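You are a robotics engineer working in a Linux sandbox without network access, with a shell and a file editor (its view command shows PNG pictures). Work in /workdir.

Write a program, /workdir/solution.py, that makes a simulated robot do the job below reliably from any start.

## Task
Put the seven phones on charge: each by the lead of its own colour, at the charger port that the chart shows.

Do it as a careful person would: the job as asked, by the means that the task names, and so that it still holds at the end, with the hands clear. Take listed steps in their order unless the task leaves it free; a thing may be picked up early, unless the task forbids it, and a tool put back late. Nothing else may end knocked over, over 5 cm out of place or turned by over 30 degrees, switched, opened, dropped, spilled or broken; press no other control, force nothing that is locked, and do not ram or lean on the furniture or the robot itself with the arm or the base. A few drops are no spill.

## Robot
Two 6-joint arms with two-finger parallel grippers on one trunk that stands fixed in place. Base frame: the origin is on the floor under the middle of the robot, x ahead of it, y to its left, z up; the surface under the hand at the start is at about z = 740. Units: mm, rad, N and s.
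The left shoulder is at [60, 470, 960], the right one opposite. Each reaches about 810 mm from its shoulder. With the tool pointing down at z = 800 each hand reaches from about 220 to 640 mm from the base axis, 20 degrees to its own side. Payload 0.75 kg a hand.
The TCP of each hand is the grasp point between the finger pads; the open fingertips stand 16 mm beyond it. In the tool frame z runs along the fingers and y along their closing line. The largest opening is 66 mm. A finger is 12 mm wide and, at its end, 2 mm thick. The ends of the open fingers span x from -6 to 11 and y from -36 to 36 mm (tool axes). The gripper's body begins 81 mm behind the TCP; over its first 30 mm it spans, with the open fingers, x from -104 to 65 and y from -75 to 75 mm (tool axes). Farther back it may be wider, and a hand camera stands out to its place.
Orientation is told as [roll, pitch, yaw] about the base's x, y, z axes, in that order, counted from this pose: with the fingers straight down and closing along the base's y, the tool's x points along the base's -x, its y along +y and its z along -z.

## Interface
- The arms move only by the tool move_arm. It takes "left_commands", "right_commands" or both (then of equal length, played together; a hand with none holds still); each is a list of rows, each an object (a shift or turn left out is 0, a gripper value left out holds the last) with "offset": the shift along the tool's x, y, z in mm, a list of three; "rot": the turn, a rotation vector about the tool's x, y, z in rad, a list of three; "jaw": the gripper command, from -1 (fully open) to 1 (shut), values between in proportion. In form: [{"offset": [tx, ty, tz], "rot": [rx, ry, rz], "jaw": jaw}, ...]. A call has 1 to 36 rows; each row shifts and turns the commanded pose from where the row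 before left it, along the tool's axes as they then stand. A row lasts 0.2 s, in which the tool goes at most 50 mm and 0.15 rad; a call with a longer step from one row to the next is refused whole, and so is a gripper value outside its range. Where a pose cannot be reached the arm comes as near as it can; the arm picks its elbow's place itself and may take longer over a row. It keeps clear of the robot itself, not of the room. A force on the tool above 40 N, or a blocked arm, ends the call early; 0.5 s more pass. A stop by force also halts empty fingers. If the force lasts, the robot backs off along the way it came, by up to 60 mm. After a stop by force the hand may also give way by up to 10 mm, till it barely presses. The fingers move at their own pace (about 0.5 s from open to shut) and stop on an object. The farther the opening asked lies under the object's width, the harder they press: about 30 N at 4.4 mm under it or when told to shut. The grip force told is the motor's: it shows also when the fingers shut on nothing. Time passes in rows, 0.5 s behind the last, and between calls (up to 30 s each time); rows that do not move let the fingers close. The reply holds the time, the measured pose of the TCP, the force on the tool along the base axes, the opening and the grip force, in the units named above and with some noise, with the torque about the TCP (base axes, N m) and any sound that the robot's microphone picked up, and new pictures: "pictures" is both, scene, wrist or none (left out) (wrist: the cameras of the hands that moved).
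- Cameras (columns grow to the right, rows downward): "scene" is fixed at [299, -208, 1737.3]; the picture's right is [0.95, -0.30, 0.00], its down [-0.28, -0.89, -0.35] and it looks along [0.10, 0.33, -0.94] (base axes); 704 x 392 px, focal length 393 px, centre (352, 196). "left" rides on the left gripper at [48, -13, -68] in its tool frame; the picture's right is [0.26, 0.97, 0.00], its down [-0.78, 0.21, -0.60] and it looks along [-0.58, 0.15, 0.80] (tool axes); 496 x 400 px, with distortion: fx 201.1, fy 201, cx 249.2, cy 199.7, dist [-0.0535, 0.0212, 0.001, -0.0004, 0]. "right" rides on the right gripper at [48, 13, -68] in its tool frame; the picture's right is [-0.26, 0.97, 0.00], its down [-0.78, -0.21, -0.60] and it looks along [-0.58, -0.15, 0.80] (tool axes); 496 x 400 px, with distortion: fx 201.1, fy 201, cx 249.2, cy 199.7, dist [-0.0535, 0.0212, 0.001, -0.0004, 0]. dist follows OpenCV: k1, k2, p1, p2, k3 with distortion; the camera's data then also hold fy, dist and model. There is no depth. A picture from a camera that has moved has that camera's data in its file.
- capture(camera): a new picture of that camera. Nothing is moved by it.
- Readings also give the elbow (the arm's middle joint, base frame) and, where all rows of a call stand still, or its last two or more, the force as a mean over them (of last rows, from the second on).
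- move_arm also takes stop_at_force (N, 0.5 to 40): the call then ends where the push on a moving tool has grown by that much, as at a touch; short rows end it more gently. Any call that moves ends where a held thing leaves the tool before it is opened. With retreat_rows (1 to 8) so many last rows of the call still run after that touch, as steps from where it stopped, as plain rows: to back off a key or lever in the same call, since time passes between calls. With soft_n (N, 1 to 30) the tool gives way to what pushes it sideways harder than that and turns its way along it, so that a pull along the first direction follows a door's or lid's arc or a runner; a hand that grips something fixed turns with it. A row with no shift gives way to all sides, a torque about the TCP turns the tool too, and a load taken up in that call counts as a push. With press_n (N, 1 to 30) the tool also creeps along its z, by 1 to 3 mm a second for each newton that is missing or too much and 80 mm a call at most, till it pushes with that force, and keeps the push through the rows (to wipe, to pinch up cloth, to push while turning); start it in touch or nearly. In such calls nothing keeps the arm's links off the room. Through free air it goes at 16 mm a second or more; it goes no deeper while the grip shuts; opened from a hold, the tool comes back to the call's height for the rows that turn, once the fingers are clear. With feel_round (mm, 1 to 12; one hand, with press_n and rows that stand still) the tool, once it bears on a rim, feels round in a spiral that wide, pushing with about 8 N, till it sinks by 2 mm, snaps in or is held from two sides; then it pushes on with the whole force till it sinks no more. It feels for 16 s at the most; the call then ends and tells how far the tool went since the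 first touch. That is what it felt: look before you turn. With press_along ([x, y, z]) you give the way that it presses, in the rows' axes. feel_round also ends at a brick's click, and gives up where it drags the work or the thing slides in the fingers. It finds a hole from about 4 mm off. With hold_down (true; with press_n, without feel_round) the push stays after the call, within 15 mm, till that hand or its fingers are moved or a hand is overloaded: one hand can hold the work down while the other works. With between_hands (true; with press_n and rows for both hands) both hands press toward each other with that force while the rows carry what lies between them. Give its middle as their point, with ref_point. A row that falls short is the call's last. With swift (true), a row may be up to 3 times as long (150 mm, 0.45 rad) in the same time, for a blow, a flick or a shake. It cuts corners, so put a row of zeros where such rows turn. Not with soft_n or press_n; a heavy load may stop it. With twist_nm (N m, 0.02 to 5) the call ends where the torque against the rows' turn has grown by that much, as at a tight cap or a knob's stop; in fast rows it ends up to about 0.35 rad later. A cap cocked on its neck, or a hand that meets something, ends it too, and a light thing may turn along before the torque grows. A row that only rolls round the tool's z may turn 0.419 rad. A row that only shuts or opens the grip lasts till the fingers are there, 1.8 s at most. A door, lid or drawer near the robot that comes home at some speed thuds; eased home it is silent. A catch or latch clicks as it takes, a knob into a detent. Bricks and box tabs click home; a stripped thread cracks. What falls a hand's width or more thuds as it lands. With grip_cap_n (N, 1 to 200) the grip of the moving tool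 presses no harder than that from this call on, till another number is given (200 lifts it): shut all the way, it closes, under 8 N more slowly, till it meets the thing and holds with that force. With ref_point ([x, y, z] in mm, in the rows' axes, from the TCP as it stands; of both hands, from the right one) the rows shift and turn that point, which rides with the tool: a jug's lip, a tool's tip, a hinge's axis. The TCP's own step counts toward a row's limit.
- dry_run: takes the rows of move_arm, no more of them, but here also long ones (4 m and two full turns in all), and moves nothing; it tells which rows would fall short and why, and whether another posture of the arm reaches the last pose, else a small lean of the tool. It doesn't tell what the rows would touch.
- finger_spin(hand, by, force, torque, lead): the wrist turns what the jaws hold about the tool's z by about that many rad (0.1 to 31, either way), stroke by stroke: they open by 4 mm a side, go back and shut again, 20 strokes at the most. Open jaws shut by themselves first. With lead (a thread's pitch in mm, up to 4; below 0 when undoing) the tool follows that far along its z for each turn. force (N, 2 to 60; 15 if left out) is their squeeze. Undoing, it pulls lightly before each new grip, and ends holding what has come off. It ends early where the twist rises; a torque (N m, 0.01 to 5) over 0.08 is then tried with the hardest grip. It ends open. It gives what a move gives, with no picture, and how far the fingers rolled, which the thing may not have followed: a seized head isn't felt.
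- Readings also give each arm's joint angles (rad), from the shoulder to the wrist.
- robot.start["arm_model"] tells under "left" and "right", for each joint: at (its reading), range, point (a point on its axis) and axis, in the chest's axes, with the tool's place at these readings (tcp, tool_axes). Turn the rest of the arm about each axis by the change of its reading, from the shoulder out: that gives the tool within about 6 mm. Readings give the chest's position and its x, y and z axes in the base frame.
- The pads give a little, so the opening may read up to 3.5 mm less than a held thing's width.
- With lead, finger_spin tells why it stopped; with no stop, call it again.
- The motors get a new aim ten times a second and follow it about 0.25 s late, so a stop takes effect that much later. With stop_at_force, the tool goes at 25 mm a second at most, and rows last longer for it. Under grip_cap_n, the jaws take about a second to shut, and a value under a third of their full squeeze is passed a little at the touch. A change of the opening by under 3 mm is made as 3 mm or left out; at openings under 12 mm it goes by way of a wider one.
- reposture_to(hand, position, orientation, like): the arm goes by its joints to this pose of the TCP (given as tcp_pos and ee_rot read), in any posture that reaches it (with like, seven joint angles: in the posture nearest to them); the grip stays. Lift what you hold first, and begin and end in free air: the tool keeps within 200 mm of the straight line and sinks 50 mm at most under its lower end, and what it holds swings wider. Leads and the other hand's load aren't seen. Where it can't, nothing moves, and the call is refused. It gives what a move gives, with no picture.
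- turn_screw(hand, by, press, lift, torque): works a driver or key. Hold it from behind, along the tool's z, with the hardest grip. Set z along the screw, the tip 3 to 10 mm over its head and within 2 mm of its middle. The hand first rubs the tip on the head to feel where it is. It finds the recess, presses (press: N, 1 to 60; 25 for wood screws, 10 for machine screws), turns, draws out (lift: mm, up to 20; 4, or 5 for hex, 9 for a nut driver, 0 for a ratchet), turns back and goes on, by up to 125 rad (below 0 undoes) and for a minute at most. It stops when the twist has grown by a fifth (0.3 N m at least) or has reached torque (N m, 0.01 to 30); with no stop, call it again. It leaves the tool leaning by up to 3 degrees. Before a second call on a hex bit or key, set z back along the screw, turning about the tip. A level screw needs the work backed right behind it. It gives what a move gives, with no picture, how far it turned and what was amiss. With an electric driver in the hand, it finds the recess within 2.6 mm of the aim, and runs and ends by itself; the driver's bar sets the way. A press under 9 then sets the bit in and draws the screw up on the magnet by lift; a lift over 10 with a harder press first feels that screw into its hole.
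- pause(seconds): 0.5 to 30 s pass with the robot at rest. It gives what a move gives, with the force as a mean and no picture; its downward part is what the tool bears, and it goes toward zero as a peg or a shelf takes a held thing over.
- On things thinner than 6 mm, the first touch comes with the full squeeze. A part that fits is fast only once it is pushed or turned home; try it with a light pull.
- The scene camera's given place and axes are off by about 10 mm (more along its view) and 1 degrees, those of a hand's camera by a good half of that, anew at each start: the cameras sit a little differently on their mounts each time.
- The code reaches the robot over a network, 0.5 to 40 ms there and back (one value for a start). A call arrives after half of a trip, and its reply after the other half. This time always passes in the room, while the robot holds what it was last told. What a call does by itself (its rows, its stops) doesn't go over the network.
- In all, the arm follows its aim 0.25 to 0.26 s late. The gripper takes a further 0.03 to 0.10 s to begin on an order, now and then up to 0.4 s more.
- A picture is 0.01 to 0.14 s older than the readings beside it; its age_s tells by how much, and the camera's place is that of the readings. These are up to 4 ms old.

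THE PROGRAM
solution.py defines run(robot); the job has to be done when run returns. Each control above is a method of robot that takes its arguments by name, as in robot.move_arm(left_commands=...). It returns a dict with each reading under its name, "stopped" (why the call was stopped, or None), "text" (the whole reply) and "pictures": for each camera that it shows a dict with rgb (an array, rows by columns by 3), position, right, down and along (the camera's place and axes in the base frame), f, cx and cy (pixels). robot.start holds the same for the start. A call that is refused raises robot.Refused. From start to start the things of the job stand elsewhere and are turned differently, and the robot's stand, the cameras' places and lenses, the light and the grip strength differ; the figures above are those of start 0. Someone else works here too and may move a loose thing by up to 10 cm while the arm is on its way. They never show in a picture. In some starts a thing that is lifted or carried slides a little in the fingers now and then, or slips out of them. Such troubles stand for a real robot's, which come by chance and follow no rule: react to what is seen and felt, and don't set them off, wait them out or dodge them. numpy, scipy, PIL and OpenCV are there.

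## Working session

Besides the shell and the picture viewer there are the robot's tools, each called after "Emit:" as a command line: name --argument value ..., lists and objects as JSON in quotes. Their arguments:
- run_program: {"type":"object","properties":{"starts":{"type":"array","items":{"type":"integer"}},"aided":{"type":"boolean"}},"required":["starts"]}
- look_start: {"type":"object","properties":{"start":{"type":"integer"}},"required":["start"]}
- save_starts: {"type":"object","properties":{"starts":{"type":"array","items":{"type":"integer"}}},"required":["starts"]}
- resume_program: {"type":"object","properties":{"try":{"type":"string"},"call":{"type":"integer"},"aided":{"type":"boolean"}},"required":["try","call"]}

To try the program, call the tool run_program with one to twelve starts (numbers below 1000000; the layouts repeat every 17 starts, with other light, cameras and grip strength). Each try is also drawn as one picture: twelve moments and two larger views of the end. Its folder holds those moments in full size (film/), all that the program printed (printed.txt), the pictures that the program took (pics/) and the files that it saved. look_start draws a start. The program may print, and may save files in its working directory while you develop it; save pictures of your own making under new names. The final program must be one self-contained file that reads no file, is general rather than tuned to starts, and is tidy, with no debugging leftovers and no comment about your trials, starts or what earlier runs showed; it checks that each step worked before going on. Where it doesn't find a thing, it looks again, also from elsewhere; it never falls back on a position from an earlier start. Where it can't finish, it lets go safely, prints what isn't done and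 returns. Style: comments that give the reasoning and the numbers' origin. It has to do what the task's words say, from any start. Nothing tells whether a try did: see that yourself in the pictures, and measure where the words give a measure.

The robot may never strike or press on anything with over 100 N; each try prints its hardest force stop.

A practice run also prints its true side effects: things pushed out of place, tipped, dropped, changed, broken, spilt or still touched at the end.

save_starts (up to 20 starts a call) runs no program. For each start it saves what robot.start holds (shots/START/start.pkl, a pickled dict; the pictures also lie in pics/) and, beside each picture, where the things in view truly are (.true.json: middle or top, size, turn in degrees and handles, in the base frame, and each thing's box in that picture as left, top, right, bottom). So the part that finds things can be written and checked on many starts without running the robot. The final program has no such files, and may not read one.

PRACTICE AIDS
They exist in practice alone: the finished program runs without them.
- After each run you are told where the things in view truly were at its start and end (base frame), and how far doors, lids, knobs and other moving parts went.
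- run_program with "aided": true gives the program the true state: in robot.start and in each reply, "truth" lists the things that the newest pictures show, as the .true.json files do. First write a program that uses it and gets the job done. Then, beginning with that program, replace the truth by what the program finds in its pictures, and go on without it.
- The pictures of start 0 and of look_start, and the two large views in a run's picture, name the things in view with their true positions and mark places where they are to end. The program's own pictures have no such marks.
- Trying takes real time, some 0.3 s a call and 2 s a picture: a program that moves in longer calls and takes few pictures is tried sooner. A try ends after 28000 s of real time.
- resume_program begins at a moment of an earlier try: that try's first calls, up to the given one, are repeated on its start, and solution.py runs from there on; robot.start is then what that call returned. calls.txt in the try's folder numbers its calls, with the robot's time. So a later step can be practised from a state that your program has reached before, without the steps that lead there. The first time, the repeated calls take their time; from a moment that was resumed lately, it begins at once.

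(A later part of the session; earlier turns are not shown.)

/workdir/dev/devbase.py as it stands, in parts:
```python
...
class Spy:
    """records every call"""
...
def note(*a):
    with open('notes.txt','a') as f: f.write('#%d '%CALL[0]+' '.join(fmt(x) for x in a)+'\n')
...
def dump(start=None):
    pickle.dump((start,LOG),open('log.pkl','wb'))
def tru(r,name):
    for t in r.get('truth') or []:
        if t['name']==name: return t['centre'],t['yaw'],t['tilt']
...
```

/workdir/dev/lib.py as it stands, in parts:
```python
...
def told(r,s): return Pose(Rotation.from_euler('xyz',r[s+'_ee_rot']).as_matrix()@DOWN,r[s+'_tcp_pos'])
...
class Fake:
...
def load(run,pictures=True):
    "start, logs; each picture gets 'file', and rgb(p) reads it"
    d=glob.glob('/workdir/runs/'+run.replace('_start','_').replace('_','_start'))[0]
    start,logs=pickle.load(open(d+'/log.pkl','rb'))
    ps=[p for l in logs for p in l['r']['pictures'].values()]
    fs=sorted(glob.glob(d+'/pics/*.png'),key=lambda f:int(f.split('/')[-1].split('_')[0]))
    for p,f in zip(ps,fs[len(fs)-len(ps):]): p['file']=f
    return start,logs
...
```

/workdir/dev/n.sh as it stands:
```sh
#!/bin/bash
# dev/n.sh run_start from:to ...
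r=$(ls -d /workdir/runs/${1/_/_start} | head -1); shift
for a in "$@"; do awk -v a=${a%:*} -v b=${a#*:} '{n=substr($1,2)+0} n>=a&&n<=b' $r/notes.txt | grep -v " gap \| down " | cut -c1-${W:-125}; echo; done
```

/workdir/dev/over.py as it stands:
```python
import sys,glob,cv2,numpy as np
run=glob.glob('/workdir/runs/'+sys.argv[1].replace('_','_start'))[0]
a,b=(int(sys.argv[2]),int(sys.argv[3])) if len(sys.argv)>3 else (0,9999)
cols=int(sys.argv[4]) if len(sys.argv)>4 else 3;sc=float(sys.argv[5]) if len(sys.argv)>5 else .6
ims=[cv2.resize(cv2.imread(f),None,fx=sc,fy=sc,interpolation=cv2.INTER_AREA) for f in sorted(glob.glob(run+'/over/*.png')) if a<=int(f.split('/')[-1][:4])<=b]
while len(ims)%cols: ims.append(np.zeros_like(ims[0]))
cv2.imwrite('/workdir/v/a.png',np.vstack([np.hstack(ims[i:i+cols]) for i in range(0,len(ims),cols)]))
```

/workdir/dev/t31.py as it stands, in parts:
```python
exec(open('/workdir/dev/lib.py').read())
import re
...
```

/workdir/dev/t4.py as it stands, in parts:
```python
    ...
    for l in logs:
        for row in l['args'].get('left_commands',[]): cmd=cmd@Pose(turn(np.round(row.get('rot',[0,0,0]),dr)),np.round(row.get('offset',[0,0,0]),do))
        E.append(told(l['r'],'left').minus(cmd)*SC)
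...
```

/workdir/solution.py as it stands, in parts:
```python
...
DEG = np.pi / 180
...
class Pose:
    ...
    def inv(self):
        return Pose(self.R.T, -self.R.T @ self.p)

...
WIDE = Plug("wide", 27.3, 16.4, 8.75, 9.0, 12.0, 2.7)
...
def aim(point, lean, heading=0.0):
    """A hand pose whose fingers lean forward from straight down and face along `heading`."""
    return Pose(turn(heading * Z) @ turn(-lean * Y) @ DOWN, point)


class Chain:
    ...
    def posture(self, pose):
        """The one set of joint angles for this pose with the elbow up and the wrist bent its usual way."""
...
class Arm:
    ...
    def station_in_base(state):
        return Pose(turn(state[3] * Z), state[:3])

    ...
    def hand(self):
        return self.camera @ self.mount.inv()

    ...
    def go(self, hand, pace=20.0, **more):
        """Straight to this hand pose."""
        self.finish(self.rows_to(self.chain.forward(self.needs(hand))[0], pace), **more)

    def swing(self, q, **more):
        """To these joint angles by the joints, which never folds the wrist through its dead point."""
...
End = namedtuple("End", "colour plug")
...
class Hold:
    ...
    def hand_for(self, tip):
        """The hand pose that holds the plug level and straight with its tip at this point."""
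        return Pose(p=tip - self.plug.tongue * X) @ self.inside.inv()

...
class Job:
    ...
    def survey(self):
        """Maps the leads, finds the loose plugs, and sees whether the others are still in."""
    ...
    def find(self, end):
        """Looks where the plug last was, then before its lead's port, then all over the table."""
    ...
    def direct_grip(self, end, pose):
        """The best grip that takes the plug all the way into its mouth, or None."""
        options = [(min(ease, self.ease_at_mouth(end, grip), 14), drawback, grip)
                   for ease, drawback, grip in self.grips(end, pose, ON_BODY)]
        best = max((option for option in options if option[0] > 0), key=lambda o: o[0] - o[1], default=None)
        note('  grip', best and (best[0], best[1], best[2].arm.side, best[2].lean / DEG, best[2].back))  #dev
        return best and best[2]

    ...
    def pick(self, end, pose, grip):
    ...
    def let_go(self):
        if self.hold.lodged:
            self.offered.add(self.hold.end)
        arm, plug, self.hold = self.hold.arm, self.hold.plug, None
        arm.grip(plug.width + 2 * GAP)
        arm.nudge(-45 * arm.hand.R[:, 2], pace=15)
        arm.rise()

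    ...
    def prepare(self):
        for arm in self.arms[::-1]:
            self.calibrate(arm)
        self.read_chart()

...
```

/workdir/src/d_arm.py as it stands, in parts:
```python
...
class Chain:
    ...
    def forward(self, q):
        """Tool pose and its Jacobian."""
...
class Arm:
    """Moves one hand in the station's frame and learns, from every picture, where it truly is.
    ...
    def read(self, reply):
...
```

```bash
cd /workdir; cat src/a_geom.py
```

```text
from collections import Counter, namedtuple
from itertools import combinations, permutations

import cv2
import numpy as np
from scipy.spatial.transform import Rotation

X, Y, Z = np.eye(3)
DEG = np.pi / 180


# ---------------------------------------------------------------- geometry

def turn(vector):
    return Rotation.from_rotvec(vector).as_matrix()


def turn_vector(matrix):
    return Rotation.from_matrix(matrix).as_rotvec()


def unit(v):
    return v / np.maximum(np.linalg.norm(v, axis=-1, keepdims=True), 1e-9)


class Pose:
    """A frame in its parent: calling it maps points, @ chains frames."""

    def __init__(self, R=np.eye(3), p=(0, 0, 0)):
        self.R, self.p = np.array(R, float), np.array(p, float)

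    def __matmul__(self, other):
        return Pose(self.R @ other.R, self(other.p))

    def __call__(self, points):
        return np.asarray(points, float) @ self.R.T + self.p

    def inv(self):
        return Pose(self.R.T, -self.R.T @ self.p)

    def moved(self, step):
        """Shifted by step[:3] and turned in place by step[3:], in the parent's axes."""
        return Pose(turn(step[3:6]) @ self.R, self.p + step[:3])

    def shifted(self, shift):
        return Pose(self.R, self.p + shift)

    def minus(self, other):
        return np.r_[self.p - other.p, turn_vector(self.R @ other.R.T)]

    @property
    def heading(self):
        """Where the frame's y axis says that it faces, as an angle from the parent's x."""
        return np.arctan2(-self.R[0, 1], self.R[1, 1])


def slopes(function, size):
    """Jacobian of function(step) at step = 0."""
    zero = function(np.zeros(size))
    return np.stack([(function(1e-5 * e) - zero) / 1e-5 for e in np.eye(size)], -1)


def spread(*sigmas):
    """Information matrix of independent errors with these standard deviations."""
    return np.diag(1 / np.hstack(sigmas) ** 2.0)


# ---------------------------------------------------------------- pictures

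class Picture:
    def __init__(self, data):
        self.rgb = data["rgb"].astype(np.float32)
        # The strongest channel tells any colour from black, whatever its hue.
        self.value = self.rgb.max(2)
        self.focal = np.array([data["f"], data.get("fy", data["f"])])
        self.centre = np.array([data["cx"], data["cy"]])
        self.dist = np.array(data.get("dist", np.zeros(5)), float)
        axes = np.array([data["right"], data["down"], data["along"]], float).T
        self.told = Pose(Rotation.from_matrix(axes).as_matrix(), data["position"])
        self.likeness = {}

    def pixels(self, points):
        """Camera-frame points to pixels; what is behind or far aside lands outside."""
        xy = np.clip(points[..., :2] / np.maximum(points[..., 2:], 1.0), -2.2, 2.2)
        x, y = xy[..., 0], xy[..., 1]
        k1, k2, p1, p2, k3 = self.dist
        r2 = x * x + y * y
        radial = 1 + r2 * (k1 + r2 * (k2 + r2 * k3))
        bent = np.stack([x * radial + 2 * p1 * x * y + p2 * (r2 + 2 * x * x),
                         y * radial + p1 * (r2 + 2 * y * y) + 2 * p2 * x * y], -1)
        return np.where((points[..., 2:] > 1.0) & (r2[..., None] < 4), bent * self.focal + self.centre, -1e3)

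    def cover(self, solids):
        """Mask of the pixels that these convex solids (camera-frame corners) cover."""
        mask = np.zeros(self.value.shape, np.uint8)
        for corners in solids:
            hull = cv2.convexHull((corners[:, :2] / np.maximum(corners[:, 2:], 1)).astype(np.float32))[:, 0]
            rim = np.concatenate([np.linspace(a, b, 12) for a, b in zip(hull, np.roll(hull, -1, 0))])
            rim /= np.maximum(1, np.linalg.norm(rim, axis=1, keepdims=True) / 1.9)
            uv = self.pixels(10 * np.c_[rim, np.ones(len(rim))])
            cv2.fillPoly(mask, [np.round(8 * uv).astype(np.int32)], 1, shift=3)
        return mask

    def inside(self, uv, margin=3):
        return ((uv > margin) & (uv < np.array(self.value.shape[::-1]) - 1 - margin)).all(-1)


def sample(image, uv, border=cv2.BORDER_REPLICATE):
    """The image at any array of pixel places."""
    flat = uv.reshape(-1, 2)
    grid = np.resize(flat, (len(flat) // 1024 + 1, 1024, 2)).astype(np.float32)
    values = cv2.remap(image, grid, None, cv2.INTER_LINEAR, borderMode=border)
    return values.reshape((-1,) + image.shape[2:])[:len(flat)].reshape(uv.shape[:-1] + image.shape[2:])


def find_edges(image, uv, normal, reach):
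    """Nearest strong edge along each normal: its offset (px) and contrast.

    In a grey image only a rise counts; in a colour image any change does.
    """
    steps = np.arange(-reach - 1.5, reach + 1.6, 0.5)
    line = uv[:, None] + steps[:, None] * normal[:, None]
    across = (normal[:, ::-1] * [1, -1])[:, None]
    profile = sum(sample(image, line + s * across) for s in (-1, 0, 1)) / 3
    rise = profile[:, 4:] + profile[:, 3:-1] - profile[:, 1:-3] - profile[:, :-4]
    if image.ndim == 3:
        rise = np.linalg.norm(rise, axis=2)
    at = steps[2:-2]
    peak = (rise[:, 1:-1] >= rise[:, :-2]) & (rise[:, 1:-1] > rise[:, 2:])
    best = np.argmax(peak * rise[:, 1:-1] / (1 + (at[1:-1] / reach) ** 2), 1) + 1
    n = np.arange(len(uv))
    a, b, c = rise[n, best - 1], rise[n, best], rise[n, best + 1]
    offset = at[best] + 0.25 * (a - c) / np.minimum(a - 2 * b + c, -1e-6)
    found = peak[n, best - 1] & (b > 0)
    return np.where(found, offset, 0), np.where(found, b / 2, 0)


class Edges:
    """Points on a thing's edges, each with the edge's direction and its brighter side."""

    def __init__(self):
        self.rows = np.zeros((0, 14))

    def line(self, a, b, bright, count, face=(0, 0, 0), room=50.0, tag=0):
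        """face: the surface's normal; room: mm to the next edge, which blurs into this one."""
        a, b = np.array(a, float), np.array(b, float)
        rows = [np.r_[a + (b - a) * t, unit(b - a), unit(np.array(bright, float)), face, room, tag]
                for t in (np.arange(count) + 0.5) / count]
        self.rows = np.vstack([self.rows, rows])

    @property
    def points(self):
        return self.rows[:, :3]

    @property
    def tags(self):
        return self.rows[:, 13]

    def project(self, picture, camera):
        """Pixels, normals toward the bright side, and which edges face the camera large enough."""
        view = camera.inv()
        uv = picture.pixels(view(self.points))
        along = unit(picture.pixels(view(self.points + 0.1 * self.rows[:, 3:6])) - uv)
        normal = along[:, ::-1] * [1, -1]
        scale = 10 * ((picture.pixels(view(self.points + 0.1 * self.rows[:, 6:9])) - uv) * normal).sum(1)
        face = self.rows[:, 9:12]
        facing = ((unit(camera.p - self.points) * face).sum(1) > 0.2) | ~face.any(1)
        shown = picture.inside(uv) & facing & (abs(scale) * self.rows[:, 12] > 2)
        return uv, normal * np.sign(scale)[:, None], shown


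# information: what the pictures say of the pose; seated: tags of the edges that sit right;
# share: their part of all edges that should show.
Fit = namedtuple("Fit", "pose information seated share")


def fit_edges(views, guess, prior, reaches, start=None, eye=lambda pose: pose, faint=4.0, bloom=0.2):
    """Finds the pose that puts a thing's edges onto those in the pictures.

    views: (picture, image, edges, usable); usable(camera, edges, uv) says what is not hidden.
    eye(pose) is the camera in the thing's frame; prior is the information in the guess.
    """
    pose = start or guess
    for reach in reaches:
        information, pull, seated, count = np.zeros((6, 6)), np.zeros(6), [], 0
        for picture, image, edges, usable in views:
            uv, normal, shown = edges.project(picture, eye(pose))
            if usable:
                shown &= usable(eye(pose), edges, uv)
            if shown.sum() < 3:
                continue
            points, normal = edges.points[shown], normal[shown]
            offset, contrast = find_edges(image, uv[shown], normal, reach)
            J = slopes(lambda step: (picture.pixels(eye(pose.moved(step)).inv()(points)) * normal).sum(1), 6)
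            # Neighbouring points share their errors, so each counts as good to half a pixel only.
            weight = (contrast > faint) * np.minimum(1, contrast / (4 * faint)) / (1 + (offset / (0.3 * reach)) ** 2)
            weight /= max(0.5, 0.25 * reach) ** 2
            # Blur makes bright parts look fatter: each kind of edge may be off as a whole.
            kinds = edges.tags[shown][:, None] == np.unique(edges.tags)
            A = np.c_[J, offset, kinds]
            N = A.T @ (A * weight[:, None])
            N = N[:7, :7] - N[:7, 7:] @ np.linalg.solve(N[7:, 7:] + spread([bloom] * kinds.shape[1]), N[7:, :7])
            information += N[:6, :6]
            pull += N[:6, 6]
            count += shown.sum()
            seated += list(edges.tags[shown][(contrast > 2 * faint) & (abs(offset) < 0.6)])
        pose = pose.moved(np.linalg.solve(information + prior, pull - prior @ pose.minus(guess)))
    return Fit(pose, information, np.array(seated), len(seated) / max(count, 1))
```

```bash
cd /workdir; cat > dev/e30.py <<'E'
def run(robot):
    robot = Spy(robot); job = Job(robot)
    try:
        job.prepare(); job.survey()
        L,R=job.arms
        colour='green'; end=End(colour,WIDE)
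        pose=job.find(end); grip=job.direct_grip(end,pose)
        job.pick(end,pose,grip); hold=job.hold
        R.swing(R.chain.posture(aim([330,-230,900],55*DEG,60*DEG)),opening=66)
        k=[0]
        def shot(label):
            r=robot.capture(camera='right'); im=r['pictures']['right']['rgb'][::-1,::-1,::-1].copy()
            cv2.putText(im,label,(3,20),0,.7,(0,255,255),2);os.makedirs('over',exist_ok=True);cv2.imwrite('over/%04d.png'%CALL[0],im)
            S=L.station_in_base(L.state).inv()
            t=[tru(x,'narrow green plug') for x in (r,L.reply)];t=t[0] or t[1]
            note(label,(L.hand@hold.inside).p,t and (S(t[0]),t[1]+90,t[2]))
        def to(x,y,z,label='',pace=20):
            L.go(hold.hand_for(np.array([x+9,y,z],float)),pace=pace,look=True);shot('%s %d %d %d'%(label,x,y,z))
        x0,y0=pose.p[:2]
        for z in (78,130,180,230,280,330): to(x0,y0,z,'up')
        to(-45,20,330,'over')
        for z in (260,200,150,100,60,25): to(-45,20,z,'A')
        for z in (150,330): to(-45,20,z,'up')
        to(-140,20,300,'B')
        for x,z in ((-140,230),(-120,180),(-90,130),(-60,80),(-45,25)): to(x,20,z,'B')
        for z in (150,330): to(-45,20,z,'up')
        to(-100,100,300,'C')
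        for x,y,z in ((-100,100,230),(-90,80,180),(-70,50,130),(-50,20,80),(-45,20,25)): to(x,y,z,'C')
        to(-100,20,80,'end');to(-100,20,6,'end');job.let_go();shot('free')
    finally: dump(robot.start)
E
cat src/[a-y]_*.py dev/devbase.py dev/e30.py > solution.py
```

```text
(no output)
```

Emit:
run_program --starts '[6,2]' --aided true

```text
start 6: the program ran to its end; ended at 164 s after 105 calls; force stops 0; side effects: none; picture: runs/022_start6/film.png
truly, at the start (base frame, mm): red lead middle [377.0, 193.0, 743.0]; wide red plug middle [484.0, 220.0, 744.0], turned -88.0 degrees; narrow red plug middle [482.0, 174.0, 744.0], turned -88.0 degrees; white lead middle [364.0, 414.0, 742.0]; wide white plug middle [462.0, 466.0, 744.0], turned -74.0 degrees; narrow white plug middle [472.0, 421.0, 744.0], turned -74.0 degrees; green lead middle [326.0, 59.0, 742.0]; wide green plug middle [431.0, 93.0, 744.0], turned -84.0 degrees; narrow green plug middle [434.0, 47.0, 744.0], turned -84.0 degrees; yellow lead middle [302.0, 206.0, 743.0]; wide yellow plug middle [411.0, 198.0, 745.0], turned -107.0 degrees; narrow yellow plug middle [396.0, 151.0, 744.0], turned -112.0 degrees; blue lead middle [411.0, -187.0, 746.0]; wide blue plug middle [513.0, -150.0, 744.0], turned -82.0 degrees; narrow blue plug middle [517.0, -196.0, 744.0], turned -82.0 degrees; purple lead middle [320.0, -63.0, 742.0]
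truly, at the end (base frame, mm): red lead middle [377.0, 193.0, 743.0]; wide red plug middle [484.0, 220.0, 744.0], turned -88.0 degrees; narrow red plug middle [482.0, 174.0, 744.0], turned -88.0 degrees; white lead middle [364.0, 414.0, 742.0]; wide white plug middle [462.0, 466.0, 744.0], turned -74.0 degrees; narrow white plug middle [472.0, 421.0, 744.0], turned -74.0 degrees; green lead middle [300.0, 100.0, 743.0]; wide green plug middle [406.0, 114.0, 746.0], turned -100.0 degrees; narrow green plug middle [402.0, 53.0, 744.0], turned -106.0 degrees; yellow lead middle [302.0, 206.0, 743.0]; wide yellow plug middle [411.0, 198.0, 745.0], turned -107.0 degrees; narrow yellow plug middle [396.0, 151.0, 744.0], turned -112.0 degrees; blue lead middle [411.0, -187.0, 746.0]; wide blue plug middle [513.0, -150.0, 744.0], turned -82.0 degrees; narrow blue plug middle [517.0, -196.0, 744.0], turned -82.0 degrees; purple lead middle [320.0, -63.0, 742.0]

start 2: the program ran to its end; ended at 213 s after 121 calls; force stops 0; side effects: none; picture: runs/022_start2/film.png
truly, at the start (base frame, mm): red lead middle [339.0, 298.0, 742.0]; wide red plug middle [449.0, 303.0, 744.0], turned -99.0 degrees; narrow red plug middle [440.0, 258.0, 744.0], turned -99.0 degrees; white lead middle [412.0, 377.0, 742.0]; wide white plug middle [485.0, 460.0, 744.0], turned -54.0 degrees; green lead middle [379.0, 160.0, 743.0]; wide green plug middle [488.0, 154.0, 744.0], turned -104.0 degrees; yellow lead middle [286.0, 169.0, 743.0]; wide yellow plug middle [395.0, 200.0, 744.0], turned -85.0 degrees; narrow yellow plug middle [390.0, 154.0, 744.0], turned -85.0 degrees; blue lead middle [305.0, -131.0, 742.0]; wide blue plug middle [401.0, -78.0,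 744.0], turned -74.0 degrees; narrow blue plug middle [412.0, -123.0, 744.0], turned -74.0 degrees; purple lead middle [295.0, -28.0, 742.0]; wide purple plug middle [397.0, 12.0, 744.0], turned -81.0 degrees; narrow purple plug middle [402.0, -34.0, 744.0], turned -81.0 degrees
truly, at the end (base frame, mm): red lead middle [339.0, 298.0, 742.0]; wide red plug middle [449.0, 303.0, 744.0], turned -99.0 degrees; narrow red plug middle [440.0, 258.0, 744.0], turned -99.0 degrees; white lead middle [412.0, 377.0, 742.0]; wide white plug middle [485.0, 460.0, 744.0], turned -54.0 degrees; narrow white plug middle [511.0, 422.0, 744.0], turned -54.0 degrees; green lead middle [323.0, 85.0, 745.0]; wide green plug middle [409.0, 116.0, 746.0], turned -96.0 degrees; narrow green plug middle [435.0, 102.0, 745.0], turned -86.0 degrees; yellow lead middle [409.0, 82.0, 745.0]; wide yellow plug middle [402.0, 200.0, 744.0], turned -7.0 degrees; narrow yellow plug middle [464.0, 171.0, 744.0], turned -10.0 degrees; blue lead middle [305.0, -131.0, 742.0]; wide blue plug middle [401.0, -78.0, 744.0], turned -74.0 degrees; narrow blue plug middle [412.0, -123.0, 744.0], turned -74.0 degrees; purple lead middle [295.0, -28.0, 742.0]
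```

```bash
cd /workdir; for s in 6 2; do grep -E "^#[0-9]+ (up|over|A|B|C|end|free)" runs/022_start$s/notes.txt | cut -c1-110; done; python3 dev/over.py 022_6 0 999 7 .52
```

```text
#41 up -69 4 78 [-72.43   2.18  73.14] ([-78.83 -51.31   3.85] 6.00 90)
#43 up -69 4 130 [-72.85   3.64 117.93] ([-77.85 -52.32   6.85] -3.00 90)
#45 up -69 4 180 [-72.48   5.27 168.8 ] ([-75.86 -53.35   9.85] -20.00 76)
#47 up -69 4 230 [-72.24   5.11 217.13] ([-72.88 -54.4   11.85] -43.00 59)
#49 up -69 4 280 [-72.48   3.28 266.61] ([-72.88 -54.4   12.85] -88.00 50)
#51 up -69 4 330 [-71.68   2.87 318.98] ([-84.82 -50.22  15.85] 214.00 30)
#53 over -45 20 330 [-47.38  19.69 326.95] ([-90.74 -45.13  15.85] 211.00 22)
#55 A -45 20 260 [-45.51  18.25 261.03] ([-96.66 -40.03  12.85] 208.00 50)
#57 A -45 20 200 [-45.02  16.51 204.97] ([-99.71 -42.99   9.85] 241.00 66)
#59 A -45 20 150 [-45.16  17.08 155.77] ([-97.8  -49.02   6.85] -37.00 90)
#61 A -45 20 100 [-44.47  15.06 106.  ] ([-85.95 -59.2    6.85] -29.00 90)
#63 A -45 20 60 [-44.96  16.42  65.33] ([-79.96 -59.29   3.85] -27.00 90)
#65 A -45 20 25 [-44.25  18.88  30.59] ([-79.96 -59.29   3.85] -27.00 90)
#67 up -45 20 150 [-47.51  23.73 135.23] ([-80.02 -63.29   6.85] -26.00 90)
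#69 up -45 20 330 [-45.32  20.58 318.15] ([-78.   -62.32  15.85] 214.00 29)
#71 B -140 20 300 [-138.05   19.37  294.08] ([-107.85  -51.86   13.85] 214.00 46)
#73 B -140 20 230 [-139.57   20.88  234.78] ([-117.78  -47.71    9.85] 249.00 66)
#75 B -120 20 180 [-121.95   19.24  186.13] ([-120.77  -46.67    7.85] 249.00 82)
#77 B -90 20 130 [-94.83  20.62 130.91] ([-120.74  -44.67    6.85] -21.00 90)
#79 B -60 20 80 [-64.59  20.27  80.97] ([-108.78  -47.85    3.85] -23.00 90)
#81 B -45 20 25 [-48.74  19.11  24.95] ([-108.78  -47.85    3.85] -23.00 90)
#83 up -45 20 150 [-48.47  20.89 138.01] ([-94.11 -69.08   6.85] -35.00 90)
#85 up -45 20 330 [-46.6   18.45 321.22] ([-91.12 -70.12  15.85] 211.00 27)
#87 C -100 100 300 [-100.84   96.07  294.38] ([-120.45  -25.67   13.85] 216.00 43)
#89 C -100 100 230 [-101.26   97.1   234.14] ([-126.32  -17.58    9.85] 217.00 66)
#91 C -90 80 180 [-87.98  82.27 183.23] ([-129.31  -16.53    6.85] 220.00 84)
#93 C -70 50 130 [-69.05  54.4  128.64] ([-122.49  -28.64    6.85] -44.00 90)
#95 C -50 20 80 [-49.04  25.24  78.89] ([-103.77  -46.93    3.85] -33.00 90)
#97 C -45 20 25 [-46.69  21.71  27.55] ([-103.77  -46.93    3.85] -33.00 90)
#99 end -100 20 80 [-98.18  23.94  73.81] ([-106.75  -45.88    3.85] -22.00 90)
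#101 end -100 20 6 [-96.57  23.13   9.27] ([-110.74  -44.82    3.85] -16.00 90)
#105 free [-120.54   26.18   85.66] ([-110.74  -44.82    3.85] -16.00 90)
#57 up -12 62 78 [-14.54  69.17  65.37] ([-30.52  20.9    4.07] -13.00 90)
#59 up -12 62 130 [-14.41  67.61 118.46] ([-32.52  17.9    7.07] -7.00 90)
#61 up -12 62 180 [-13.57  66.87 166.75] ([-29.51   6.9    6.07] -7.00 90)
#63 up -12 62 230 [-13.51  65.95 216.43] ([-24.51   2.9    6.07] 174.00 90)
#65 up -12 62 280 [-12.99  65.02 266.27] ([-24.51   3.9    8.07] 246.00 84)
#67 up -12 62 330 [-12.83  64.12 328.99] ([-36.51   9.9   16.07] 208.00 23)
#69 over -45 20 330 [-45.97  21.82 328.85] ([-55.51   8.89  16.07] 210.00 25)
#71 A -45 20 260 [-43.84  18.82 254.22] ([-60.52  12.89  14.07] 250.00 52)
#73 A -45 20 200 [-44.08  19.26 205.86] ([-60.52  12.89  14.07] 250.00 52)
#75 A -45 20 150 [-44.13  19.54 155.07] ([-60.52  12.89  14.07] 250.00 52)
#77 A -45 20 100 [-43.24  18.74 105.62] ([-60.52  12.89  14.07] 250.00 52)
#79 A -45 20 60 [-43.61  17.11  65.07] ([-60.52  12.89  14.07] 250.00 52)
#81 A -45 20 25 [-43.01  16.76  29.92] ([-63.52  19.89   5.07] 8.00 89)
#83 up -45 20 150 [-47.87  22.69 136.13] ([-64.52  14.89   7.07] 15.00 90)
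#85 up -45 20 330 [-46.26  21.36 326.84] ([-54.51   3.89  16.07] 217.00 26)
#87 B -140 20 300 [-137.09   19.54  293.58] ([-62.51   3.89  14.07] 205.00 49)
#89 B -140 20 230 [-138.51   20.57  234.29] ([-62.51   3.89  14.07] 205.00 49)
#91 B -120 20 180 [-121.04   16.62  184.83] ([-62.51   3.89  14.07] 205.00 49)
#93 B -90 20 130 [-92.09  19.52 131.89] ([-62.51   3.89  14.07] 205.00 49)
#95 B -60 20 80 [-63.35  20.39  80.82] ([-62.51   3.89  14.07] 205.00 49)
#97 B -45 20 25 [-47.58  20.21  25.28] ([-62.51   3.89  14.07] 205.00 49)
#99 up -45 20 150 [-48.59  21.9  136.61] ([-64.51   9.89   8.07] 6.00 90)
#101 up -45 20 330 [-46.77  20.98 329.54] ([-57.51   2.89  16.07] 221.00 24)
#103 C -100 100 300 [-101.66   96.25  295.75] ([-57.51   2.89  16.07] 220.00 24)
#105 C -100 100 230 [-101.94   97.32  235.36] ([-57.51   2.89  16.07] 220.00 24)
#107 C -90 80 180 [-87.42  80.86 184.35] ([-57.51   2.89  16.07] 220.00 24)
#109 C -70 50 130 [-70.21  54.14 129.43] ([-57.51   2.89  16.07] 220.00 24)
#111 C -50 20 80 [-48.68  23.99  80.7 ] ([-57.51   2.89  16.07] 220.00 24)
#113 C -45 20 25 [-46.76  19.24  26.99] ([-55.51   8.89   8.07] -4.00 91)
#115 end -100 20 80 [-96.87  21.2   73.46] ([-55.51   8.89   8.07] -4.00 91)
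#117 end -100 20 6 [-94.84  18.73  11.96] ([-64.51   7.89   7.07] 2.00 93)
#121 free [-118.86   26.95   85.96] ([-70.51  11.89   5.07] 4.00 89)
```

View /workdir/v/a.png

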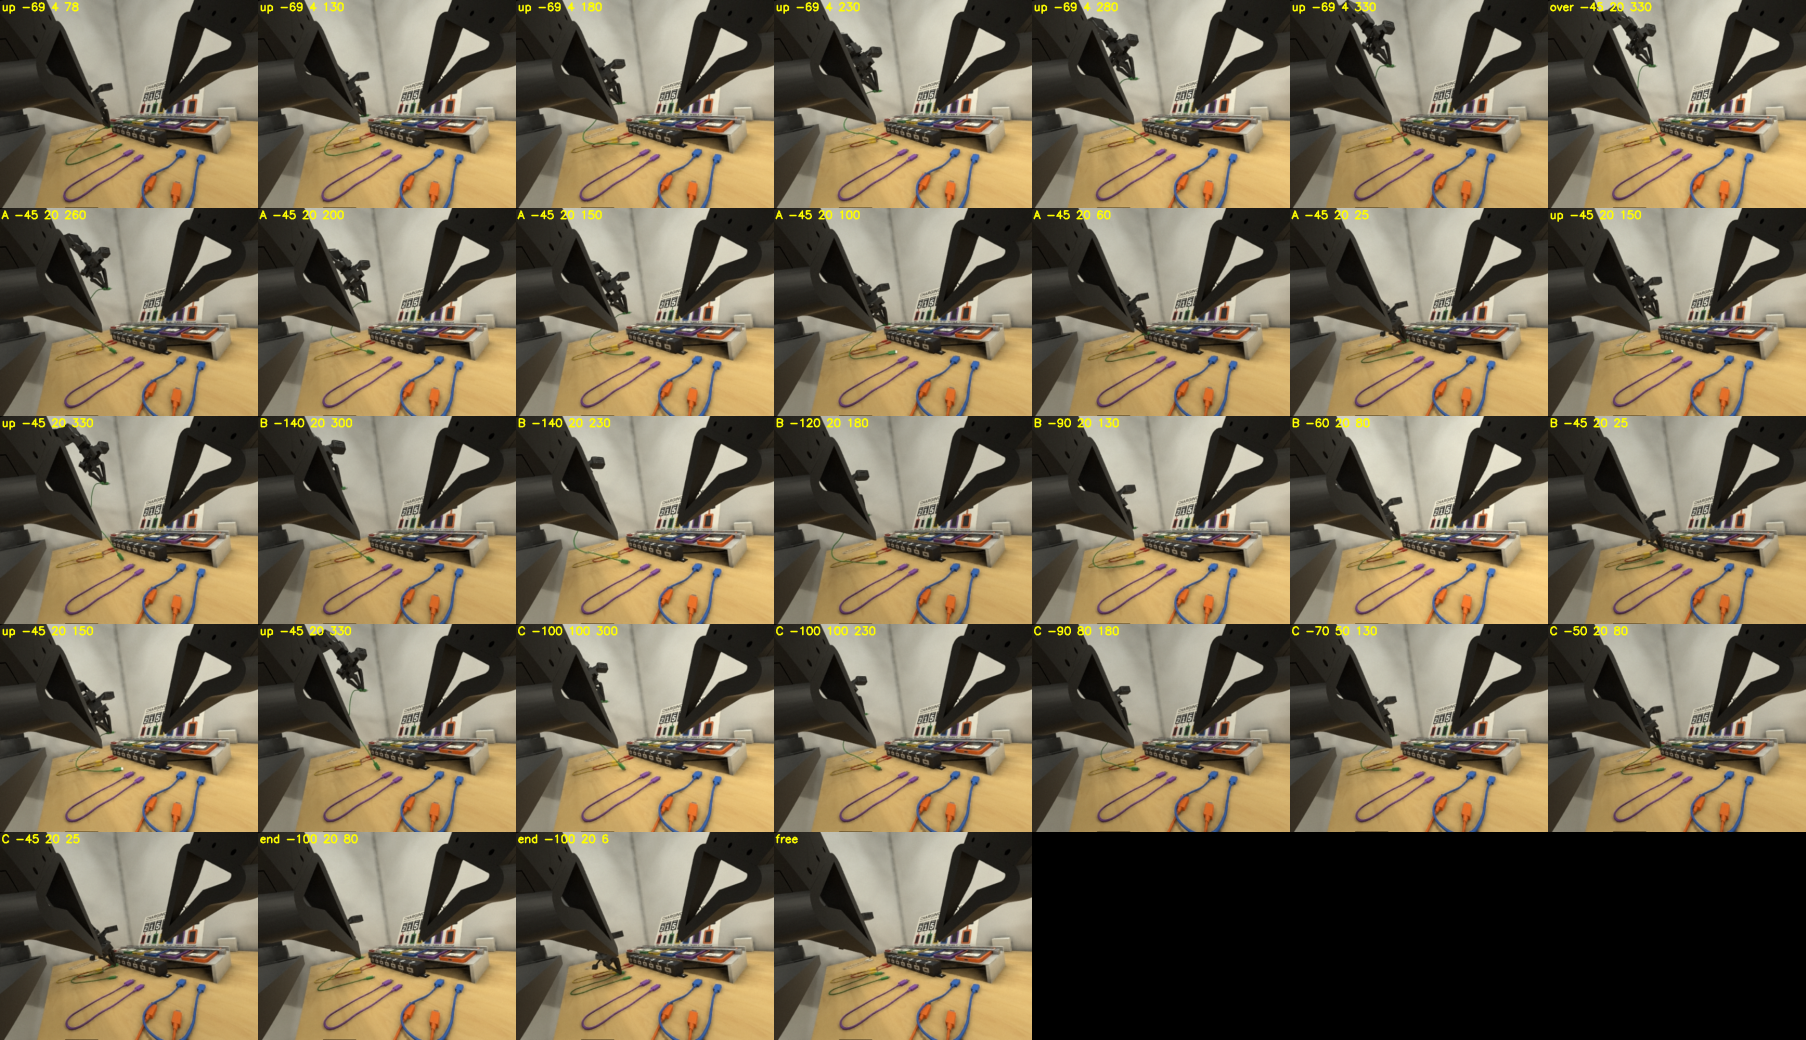

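```bash
cd /workdir
W=120 dev/n.sh 021_0 335:369 415:440 | grep -v "find\|aim\|locate" | cut -c1-90;  W=120 dev/n.sh 021_11 599:632 677:703| grep -v "find\|aim\|locate"| cut -c1-90
```

```text
#335 ===== blue narrow 62.55
#337   grip (8.06 1.30 left 40.00 15)
#345   shut 11.80 30.00 [ 1.19 -0.26  2.35  0.68  0.06  1.  ]
#348   measure 0.96 45 [-3.92  0.21  2.21  0.13  2.11  0.35] 11.80
#349   measure 0.94 44 [-0.36  0.06  0.11  0.38  0.17  0.25] 11.80
#356   feel 0.00 [-1.99 -0.35  0.29] [ 0.3 -1.8  0.6]
#357   feel 0.75 [-1.74  0.48 -0.65] [-6.3  7.8  0.9]
#358   feel 0.75 [-0.73  0.38 -0.31] [-9.8 11.2  2.3]
#359   feel 1.32 [-0.31 -0.06 -0.29] [-10.4  12.2   2.5]
#360   feel 2.13 [-0.12 -0.45 -0.49] [-10.2  10.9   2.3]
#361   push 2.00 [ 0.84 -0.31 -0.67] [-12.5  10.9   3.3] ([544.0, 5.0, 795.0] -91.00 90)
#362   push 4.00 [ 1.02 -0.2  -0.62] [-14.2  11.6   1.6] ([544.0, 5.0, 795.0] -90.00 90)
#363   push 6.00 [ 1.22 -0.15 -0.73] [-20.4  14.1   4.6] ([544.0, 5.0, 795.0] -91.00 90)
#364   push 8.00 [ 1.22  0.18 -0.76] [-23.1  16.    4.8] ([544.0, 5.0, 796.0] -90.00 90)
#365   push 10.00 [ 1.32  0.28 -0.86] [-19.5   8.7   5.8] ([544.0, 5.0, 796.0] -90.00 90)
#366   push 12.00 [ 1.31  0.51 -0.85] [-26.   15.    4.9] ([544.0, 5.0, 796.0] -90.00 90)
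#367   push 13.00 [ 1.4   0.5  -0.84] [-29.7  18.7   5.1] ([544.0, 5.0, 796.0] -90.00 90)
#368   push 40 [ 1.42 -0.62 -0.68] [ 4.9 -9.4  1.9] ([544.0, 5.0, 796.0] -90.00 89)
#369   relaxed [ 1.31 -0.53 -0.37] [ 6.7 -9.8  0.7] False False
#369   MISSED

#415   relaxed [ 2.33 -1.25 -5.35] [  6.8 -11.5   0.3] False False
#415   MISSED
#417   measure 1.00 48 [-2.44  0.01 -0.94 -0.01  3.44  1.4 ] 12.00
#424   feel 0.16 [-1.92 -0.82  0.8 ] [-9.4 11.9  1.4]
#425   feel 0.00 [-0.35 -0.51  1.16] [-0.9  0.5  0.8]
#426   feel 0.87 [-0.21 -0.85  0.97] [ 0.7 -1.7  1.3]
#427   feel 2.00 [-0.34 -1.02  0.66] [-7.7  9.6  1.8]
#428   feel 2.89 [-0.24 -0.89  0.25] [-8.5  8.7  2.5]
#429   push 2.00 [ 0.03 -0.17 -0.56] [-12.6  10.9   2.2] ([544.0, 5.0, 798.0] -89.00 83)
#430   push 4.00 [ 1.44 -0.39 -0.64] [-2.7 -4.4  3.1] ([545.0, 5.0, 798.0] -89.00 83)
#431   push 6.00 [ 1.51 -0.13 -0.6 ] [-18.   14.2   1.9] ([545.0, 5.0, 798.0] -89.00 82)
#432   push 8.00 [ 1.64 -0.04 -0.65] [-14.5   4.    3. ] ([545.0, 5.0, 798.0] -89.00 82)
#433   push 10.00 [ 1.81  0.2  -0.74] [-17.1   6.5   2.3] ([545.0, 5.0, 798.0] -89.00 82)
#434   push 12.00 [ 3.27  0.48 -0.7 ] [-12.4  -2.2   3.4] ([546.0, 6.0, 798.0] -89.00 82)
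#435   push 14.00 [ 4.45  0.58 -1.06] [-14.9  -3.7   8.3] ([547.0, 6.0, 798.0] -89.00 82)
#436   push 16.00 [ 6.56  1.   -1.26] [-32.8  19.3   4.6] ([550.0, 6.0, 797.0] -89.00 82)
#437   relaxed [ 6.16  0.01 -1.13] [-5.   6.   1.2] True True

#599 ===== orange wide 104.35
#600   grip (5.31 2.30 left 15.00 15)
#608   shut 15.90 32.90 [ 2.1   2.31  1.49  0.51 -0.01 -1.19]
#612   measure 0.96 53 [-0.29 -0.21  0.26 -0.37 -0.23  1.05] 15.90
#613   measure 0.95 52 [-0.19 -0.07  0.1   0.03  0.31  0.01] 15.90
#620   feel 0.72 [-1.87 -0.29 -0.35] [-10.8  11.    2.8]
#621   feel 1.51 [-1.66 -0.49 -0.25] [-11.5  11.4   2.5]
#622   feel 2.51 [-1.66 -0.64 -0.25] [-9.1  5.8  3.1]
#623   push 2.00 [-0.85 -0.86 -0.28] [-13.1  10.2   1.9] None
#624   push 4.00 [-0.45 -1.02 -0.27] [-12.    6.6   1.8] None
#625   push 6.00 [ 0.14 -0.74 -0.58] [-18.8  11.6   1.6] None
#626   push 8.00 [ 0.25 -0.84 -0.58] [-17.3   6.7   1.6] None
#627   push 10.00 [ 0.76 -0.66 -0.42] [-23.5  12.3   2. ] None
#628   push 12.00 [ 1.46 -0.99 -0.65] [-25.   11.4   3.8] None
#629   push 14.00 [ 1.47 -1.18 -0.67] [-29.7  16.3   5.2] None
#630   push 15.00 [ 1.67 -1.24 -0.73] [-26.    8.7   6. ] None
#631   push 40 [ 1.45 -0.44 -0.08] [-8.1  9.9 -1. ] None
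#632   relaxed [ 1.5  -0.4  -0.32] [-0.9 -2.2  3.4] False False
#632   MISSED

#677   relaxed [ 2.03 -0.63  0.27] [ 2.4 -5.2  5.4] False False
#677   MISSED
#679   measure 0.86 48 [-0.19 -0.05  1.17  0.04 -3.95 -0.19] 15.90
#686   feel 1.00 [-2.2  -0.49  0.06] [-7.   7.5  1.1]
#687   feel 1.72 [-1.93 -0.55 -0.07] [-8.7  9.   1.2]
#688   feel 2.52 [-1.73 -0.65 -0.07] [-11.3  10.2   1.7]
#689   push 2.00 [-1.05 -0.64 -0.3 ] [-13.5   9.5   1.8] None
#690   push 4.00 [-0.13 -1.03 -0.24] [-7.8  0.6  1.7] None
#691   push 6.00 [ 0.26 -1.07 -0.23] [-14.9   7.7   0.6] None
#692   push 8.00 [ 0.75 -1.17 -0.18] [-20.9  11.9   1.7] None
#693   push 10.00 [ 1.96 -1.14 -0.28] [-23.3  12.8   2.4] None
#694   push 12.00 [ 2.16 -1.26 -0.3 ] [-26.9  13.    3.1] None
#695   push 13.00 [ 2.44 -1.32 -0.3 ] [-28.2  12.8   3.1] None
#696   push 14.00 [ 2.74 -1.42 -0.39] [-28.2  12.7   5. ] None
#697   push 15.00 [ 2.92 -1.41 -0.42] [-27.7  11.2   2.5] None
#698   push 16.00 [ 3.13 -1.58 -0.43] [-33.5  14.4   3.5] None
#699   push 17.00 [ 3.23 -1.58 -0.44] [-33.4  13.5   4.7] None
#700   push 18.00 [ 3.32 -1.63 -0.38] [-35.2  16.1   4.4] None
#701   push 19.00 [ 6.97 -1.35 -0.25] [-32.2  11.4   2. ] None
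#702   relaxed [ 6.84 -0.95 -0.04] [ 1.6 -4.9  4.3] True True
```

```bash
cd /workdir; cat > dev/t32.py <<'E'
exec(open('/workdir/dev/lib.py').read())
import re
# commanded force and reading just before each snap
for run in sys.argv[1:]:
    st,logs=load(run);heard={l['n']:l['r'].get('heard') for l in logs if l['r'].get('heard')};L={l['n']:l for l in logs}
    d=glob.glob('/workdir/runs/'+run.replace('_','_start'))[0];cur='';out=[];prev=None
    for ln in open(d+'/notes.txt'):
        n=int(ln.split()[0][1:]);w=ln.split()[1:]
        if w[0]=='=====' and len(w)>2: cur=w[1][0]+w[2][0]
        if w[0]=='push':
            s='left' if 'left_commands' in L[n]['args'] else 'right'
            if 'snap' in heard.get(n,''):
                out.append((cur[1],'%s%s:%.0f/%.0f'%(cur[0],s[0].upper(),float(w[1]),np.linalg.norm(L[n-1]['r'][s+'_force']))))
    print(run,'W',*[b for a,b in out if a=='w'],'| N',*[b for a,b in out if a=='n'])
E
python3 dev/t32.py 021_{0,1,2,4,5,6,7,9,10,11,12,13}; cat > dev/t33.py <<'E'
exec(open('/workdir/dev/lib.py').read())
# joint friction from free moves
for run in sys.argv[1:]:
    st,logs=load(run)
    for s in ('left','right'):
        a=Arm(Fake(st),s);T=[]
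        for l in logs:
            if s+'_commands' not in l['args']: continue
            a.read(l['r'])
            if a.told.p[2]<820: continue
            J=a.chain.forward(a.q)[1];T.append(J.T@np.r_[a.force,1e3*np.array(l['r'][s+'_ft_torque'])]/1e3)
        print(run,s,np.percentile(abs(np.array(T)),90,axis=0))
E
python3 dev/t33.py 021_{0,11,12,5}
```

```text
021_0 W rL:12/23 gL:10/16 pR:12/21 bL:10/16 yL:12/15 wL:22/35 oR:10/24 | N rL:14/18 gL:12/21 pR:14/23 bL:16/17 yL:12/21 wL:12/17
021_1 W rL:14/20 pR:12/25 gL:12/20 bL:8/20 yL:17/25 wL:12/18 oR:10/26 gL:13/26 | N rL:14/26 pR:12/25 bL:12/17 yL:16/25 wL:14/27 oR:16/27 gL:14/22
021_2 W gL:8/23 rL:12/17 wL:10/17 bL:8/19 yL:10/15 pR:10/18 oR:12/23 | N gL:10/18 rL:12/17 wL:8/17 bL:14/28 yL:8/18 pR:10/19
021_4 W gL:10/20 bL:10/16 yL:8/16 rL:12/20 wL:14/15 oL:17/28 gL:10/17 | N pR:8/22 bL:12/26 yL:13/23 rL:12/16 wL:8/18 oR:13/21
021_5 W pR:12/19 rL:16/21 wL:12/16 gL:10/23 yL:14/21 bL:17/28 oR:21/31 | N rL:18/21 wL:20/29 yL:12/17 bR:8/21 oR:13/22
021_6 W rL:20/28 gL:16/34 gL:12/20 wL:14/19 pR:10/19 bL:8/15 oR:12/15 | N rL:12/19 wL:8/18 gL:10/17 pR:10/15 bR:12/14 yL:13/31 oR:16/23
021_7 W rL:14/20 wL:18/29 gL:10/21 yL:14/23 pR:14/28 bL:15/26 oR:16/28 gL:8/21 | N rL:16/22 wL:18/23 gL:10/19 yL:10/23 pR:10/23 bL:10/11 oR:10/18
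021_9 W pR:10/19 gL:14/27 bL:16/25 yL:10/16 rL:12/20 wL:18/27 oR:14/21 | N pR:12/26 gL:14/22 bR:12/25 yL:14/16 rL:24/25 wL:14/18 oR:10/17
021_10 W pR:12/26 gL:14/22 bL:10/24 yL:16/22 rL:12/22 wL:14/23 oR:13/29 | N pR:12/21 gL:14/19 bR:8/18 yL:12/23 rL:18/23 wL:14/22 oR:12/14
021_11 W gL:10/17 bL:12/21 yL:14/21 rL:10/14 wL:16/23 pR:16/35 oL:19/39 | N gL:10/18 bL:12/23 yL:14/23 rL:21/28 wL:16/18 pR:10/23
021_12 W gL:10/19 pL:10/21 bL:20/27 yL:16/23 rL:14/14 wL:10/17 | N gL:10/17 pR:14/17 bL:11/30 yL:14/17 rL:18/26
021_13 W rL:14/16 wL:8/16 yL:14/18 gL:8/18 pR:16/24 oR:16/28 bL:14/26 | N rL:10/18 wL:14/26 yL:12/22 rL:12/16 gL:17/29 pR:12/24 oR:13/30 bL:13/31
021_0 left [0.78 1.5  3.   0.29 2.39 0.1 ]
021_0 right [0.99 1.48 3.17 0.34 2.52 0.09]
021_11 left [0.73 1.73 3.41 0.32 2.7  0.11]
021_11 right [1.13 1.82 3.54 0.35 3.01 0.12]
021_12 left [0.75 1.75 3.42 0.32 2.52 0.1 ]
021_12 right [1.03 1.66 3.47 0.37 2.53 0.11]
021_5 left [0.66 1.53 3.01 0.3  2.38 0.11]
021_5 right [1.04 1.89 3.21 0.35 2.65 0.11]
```

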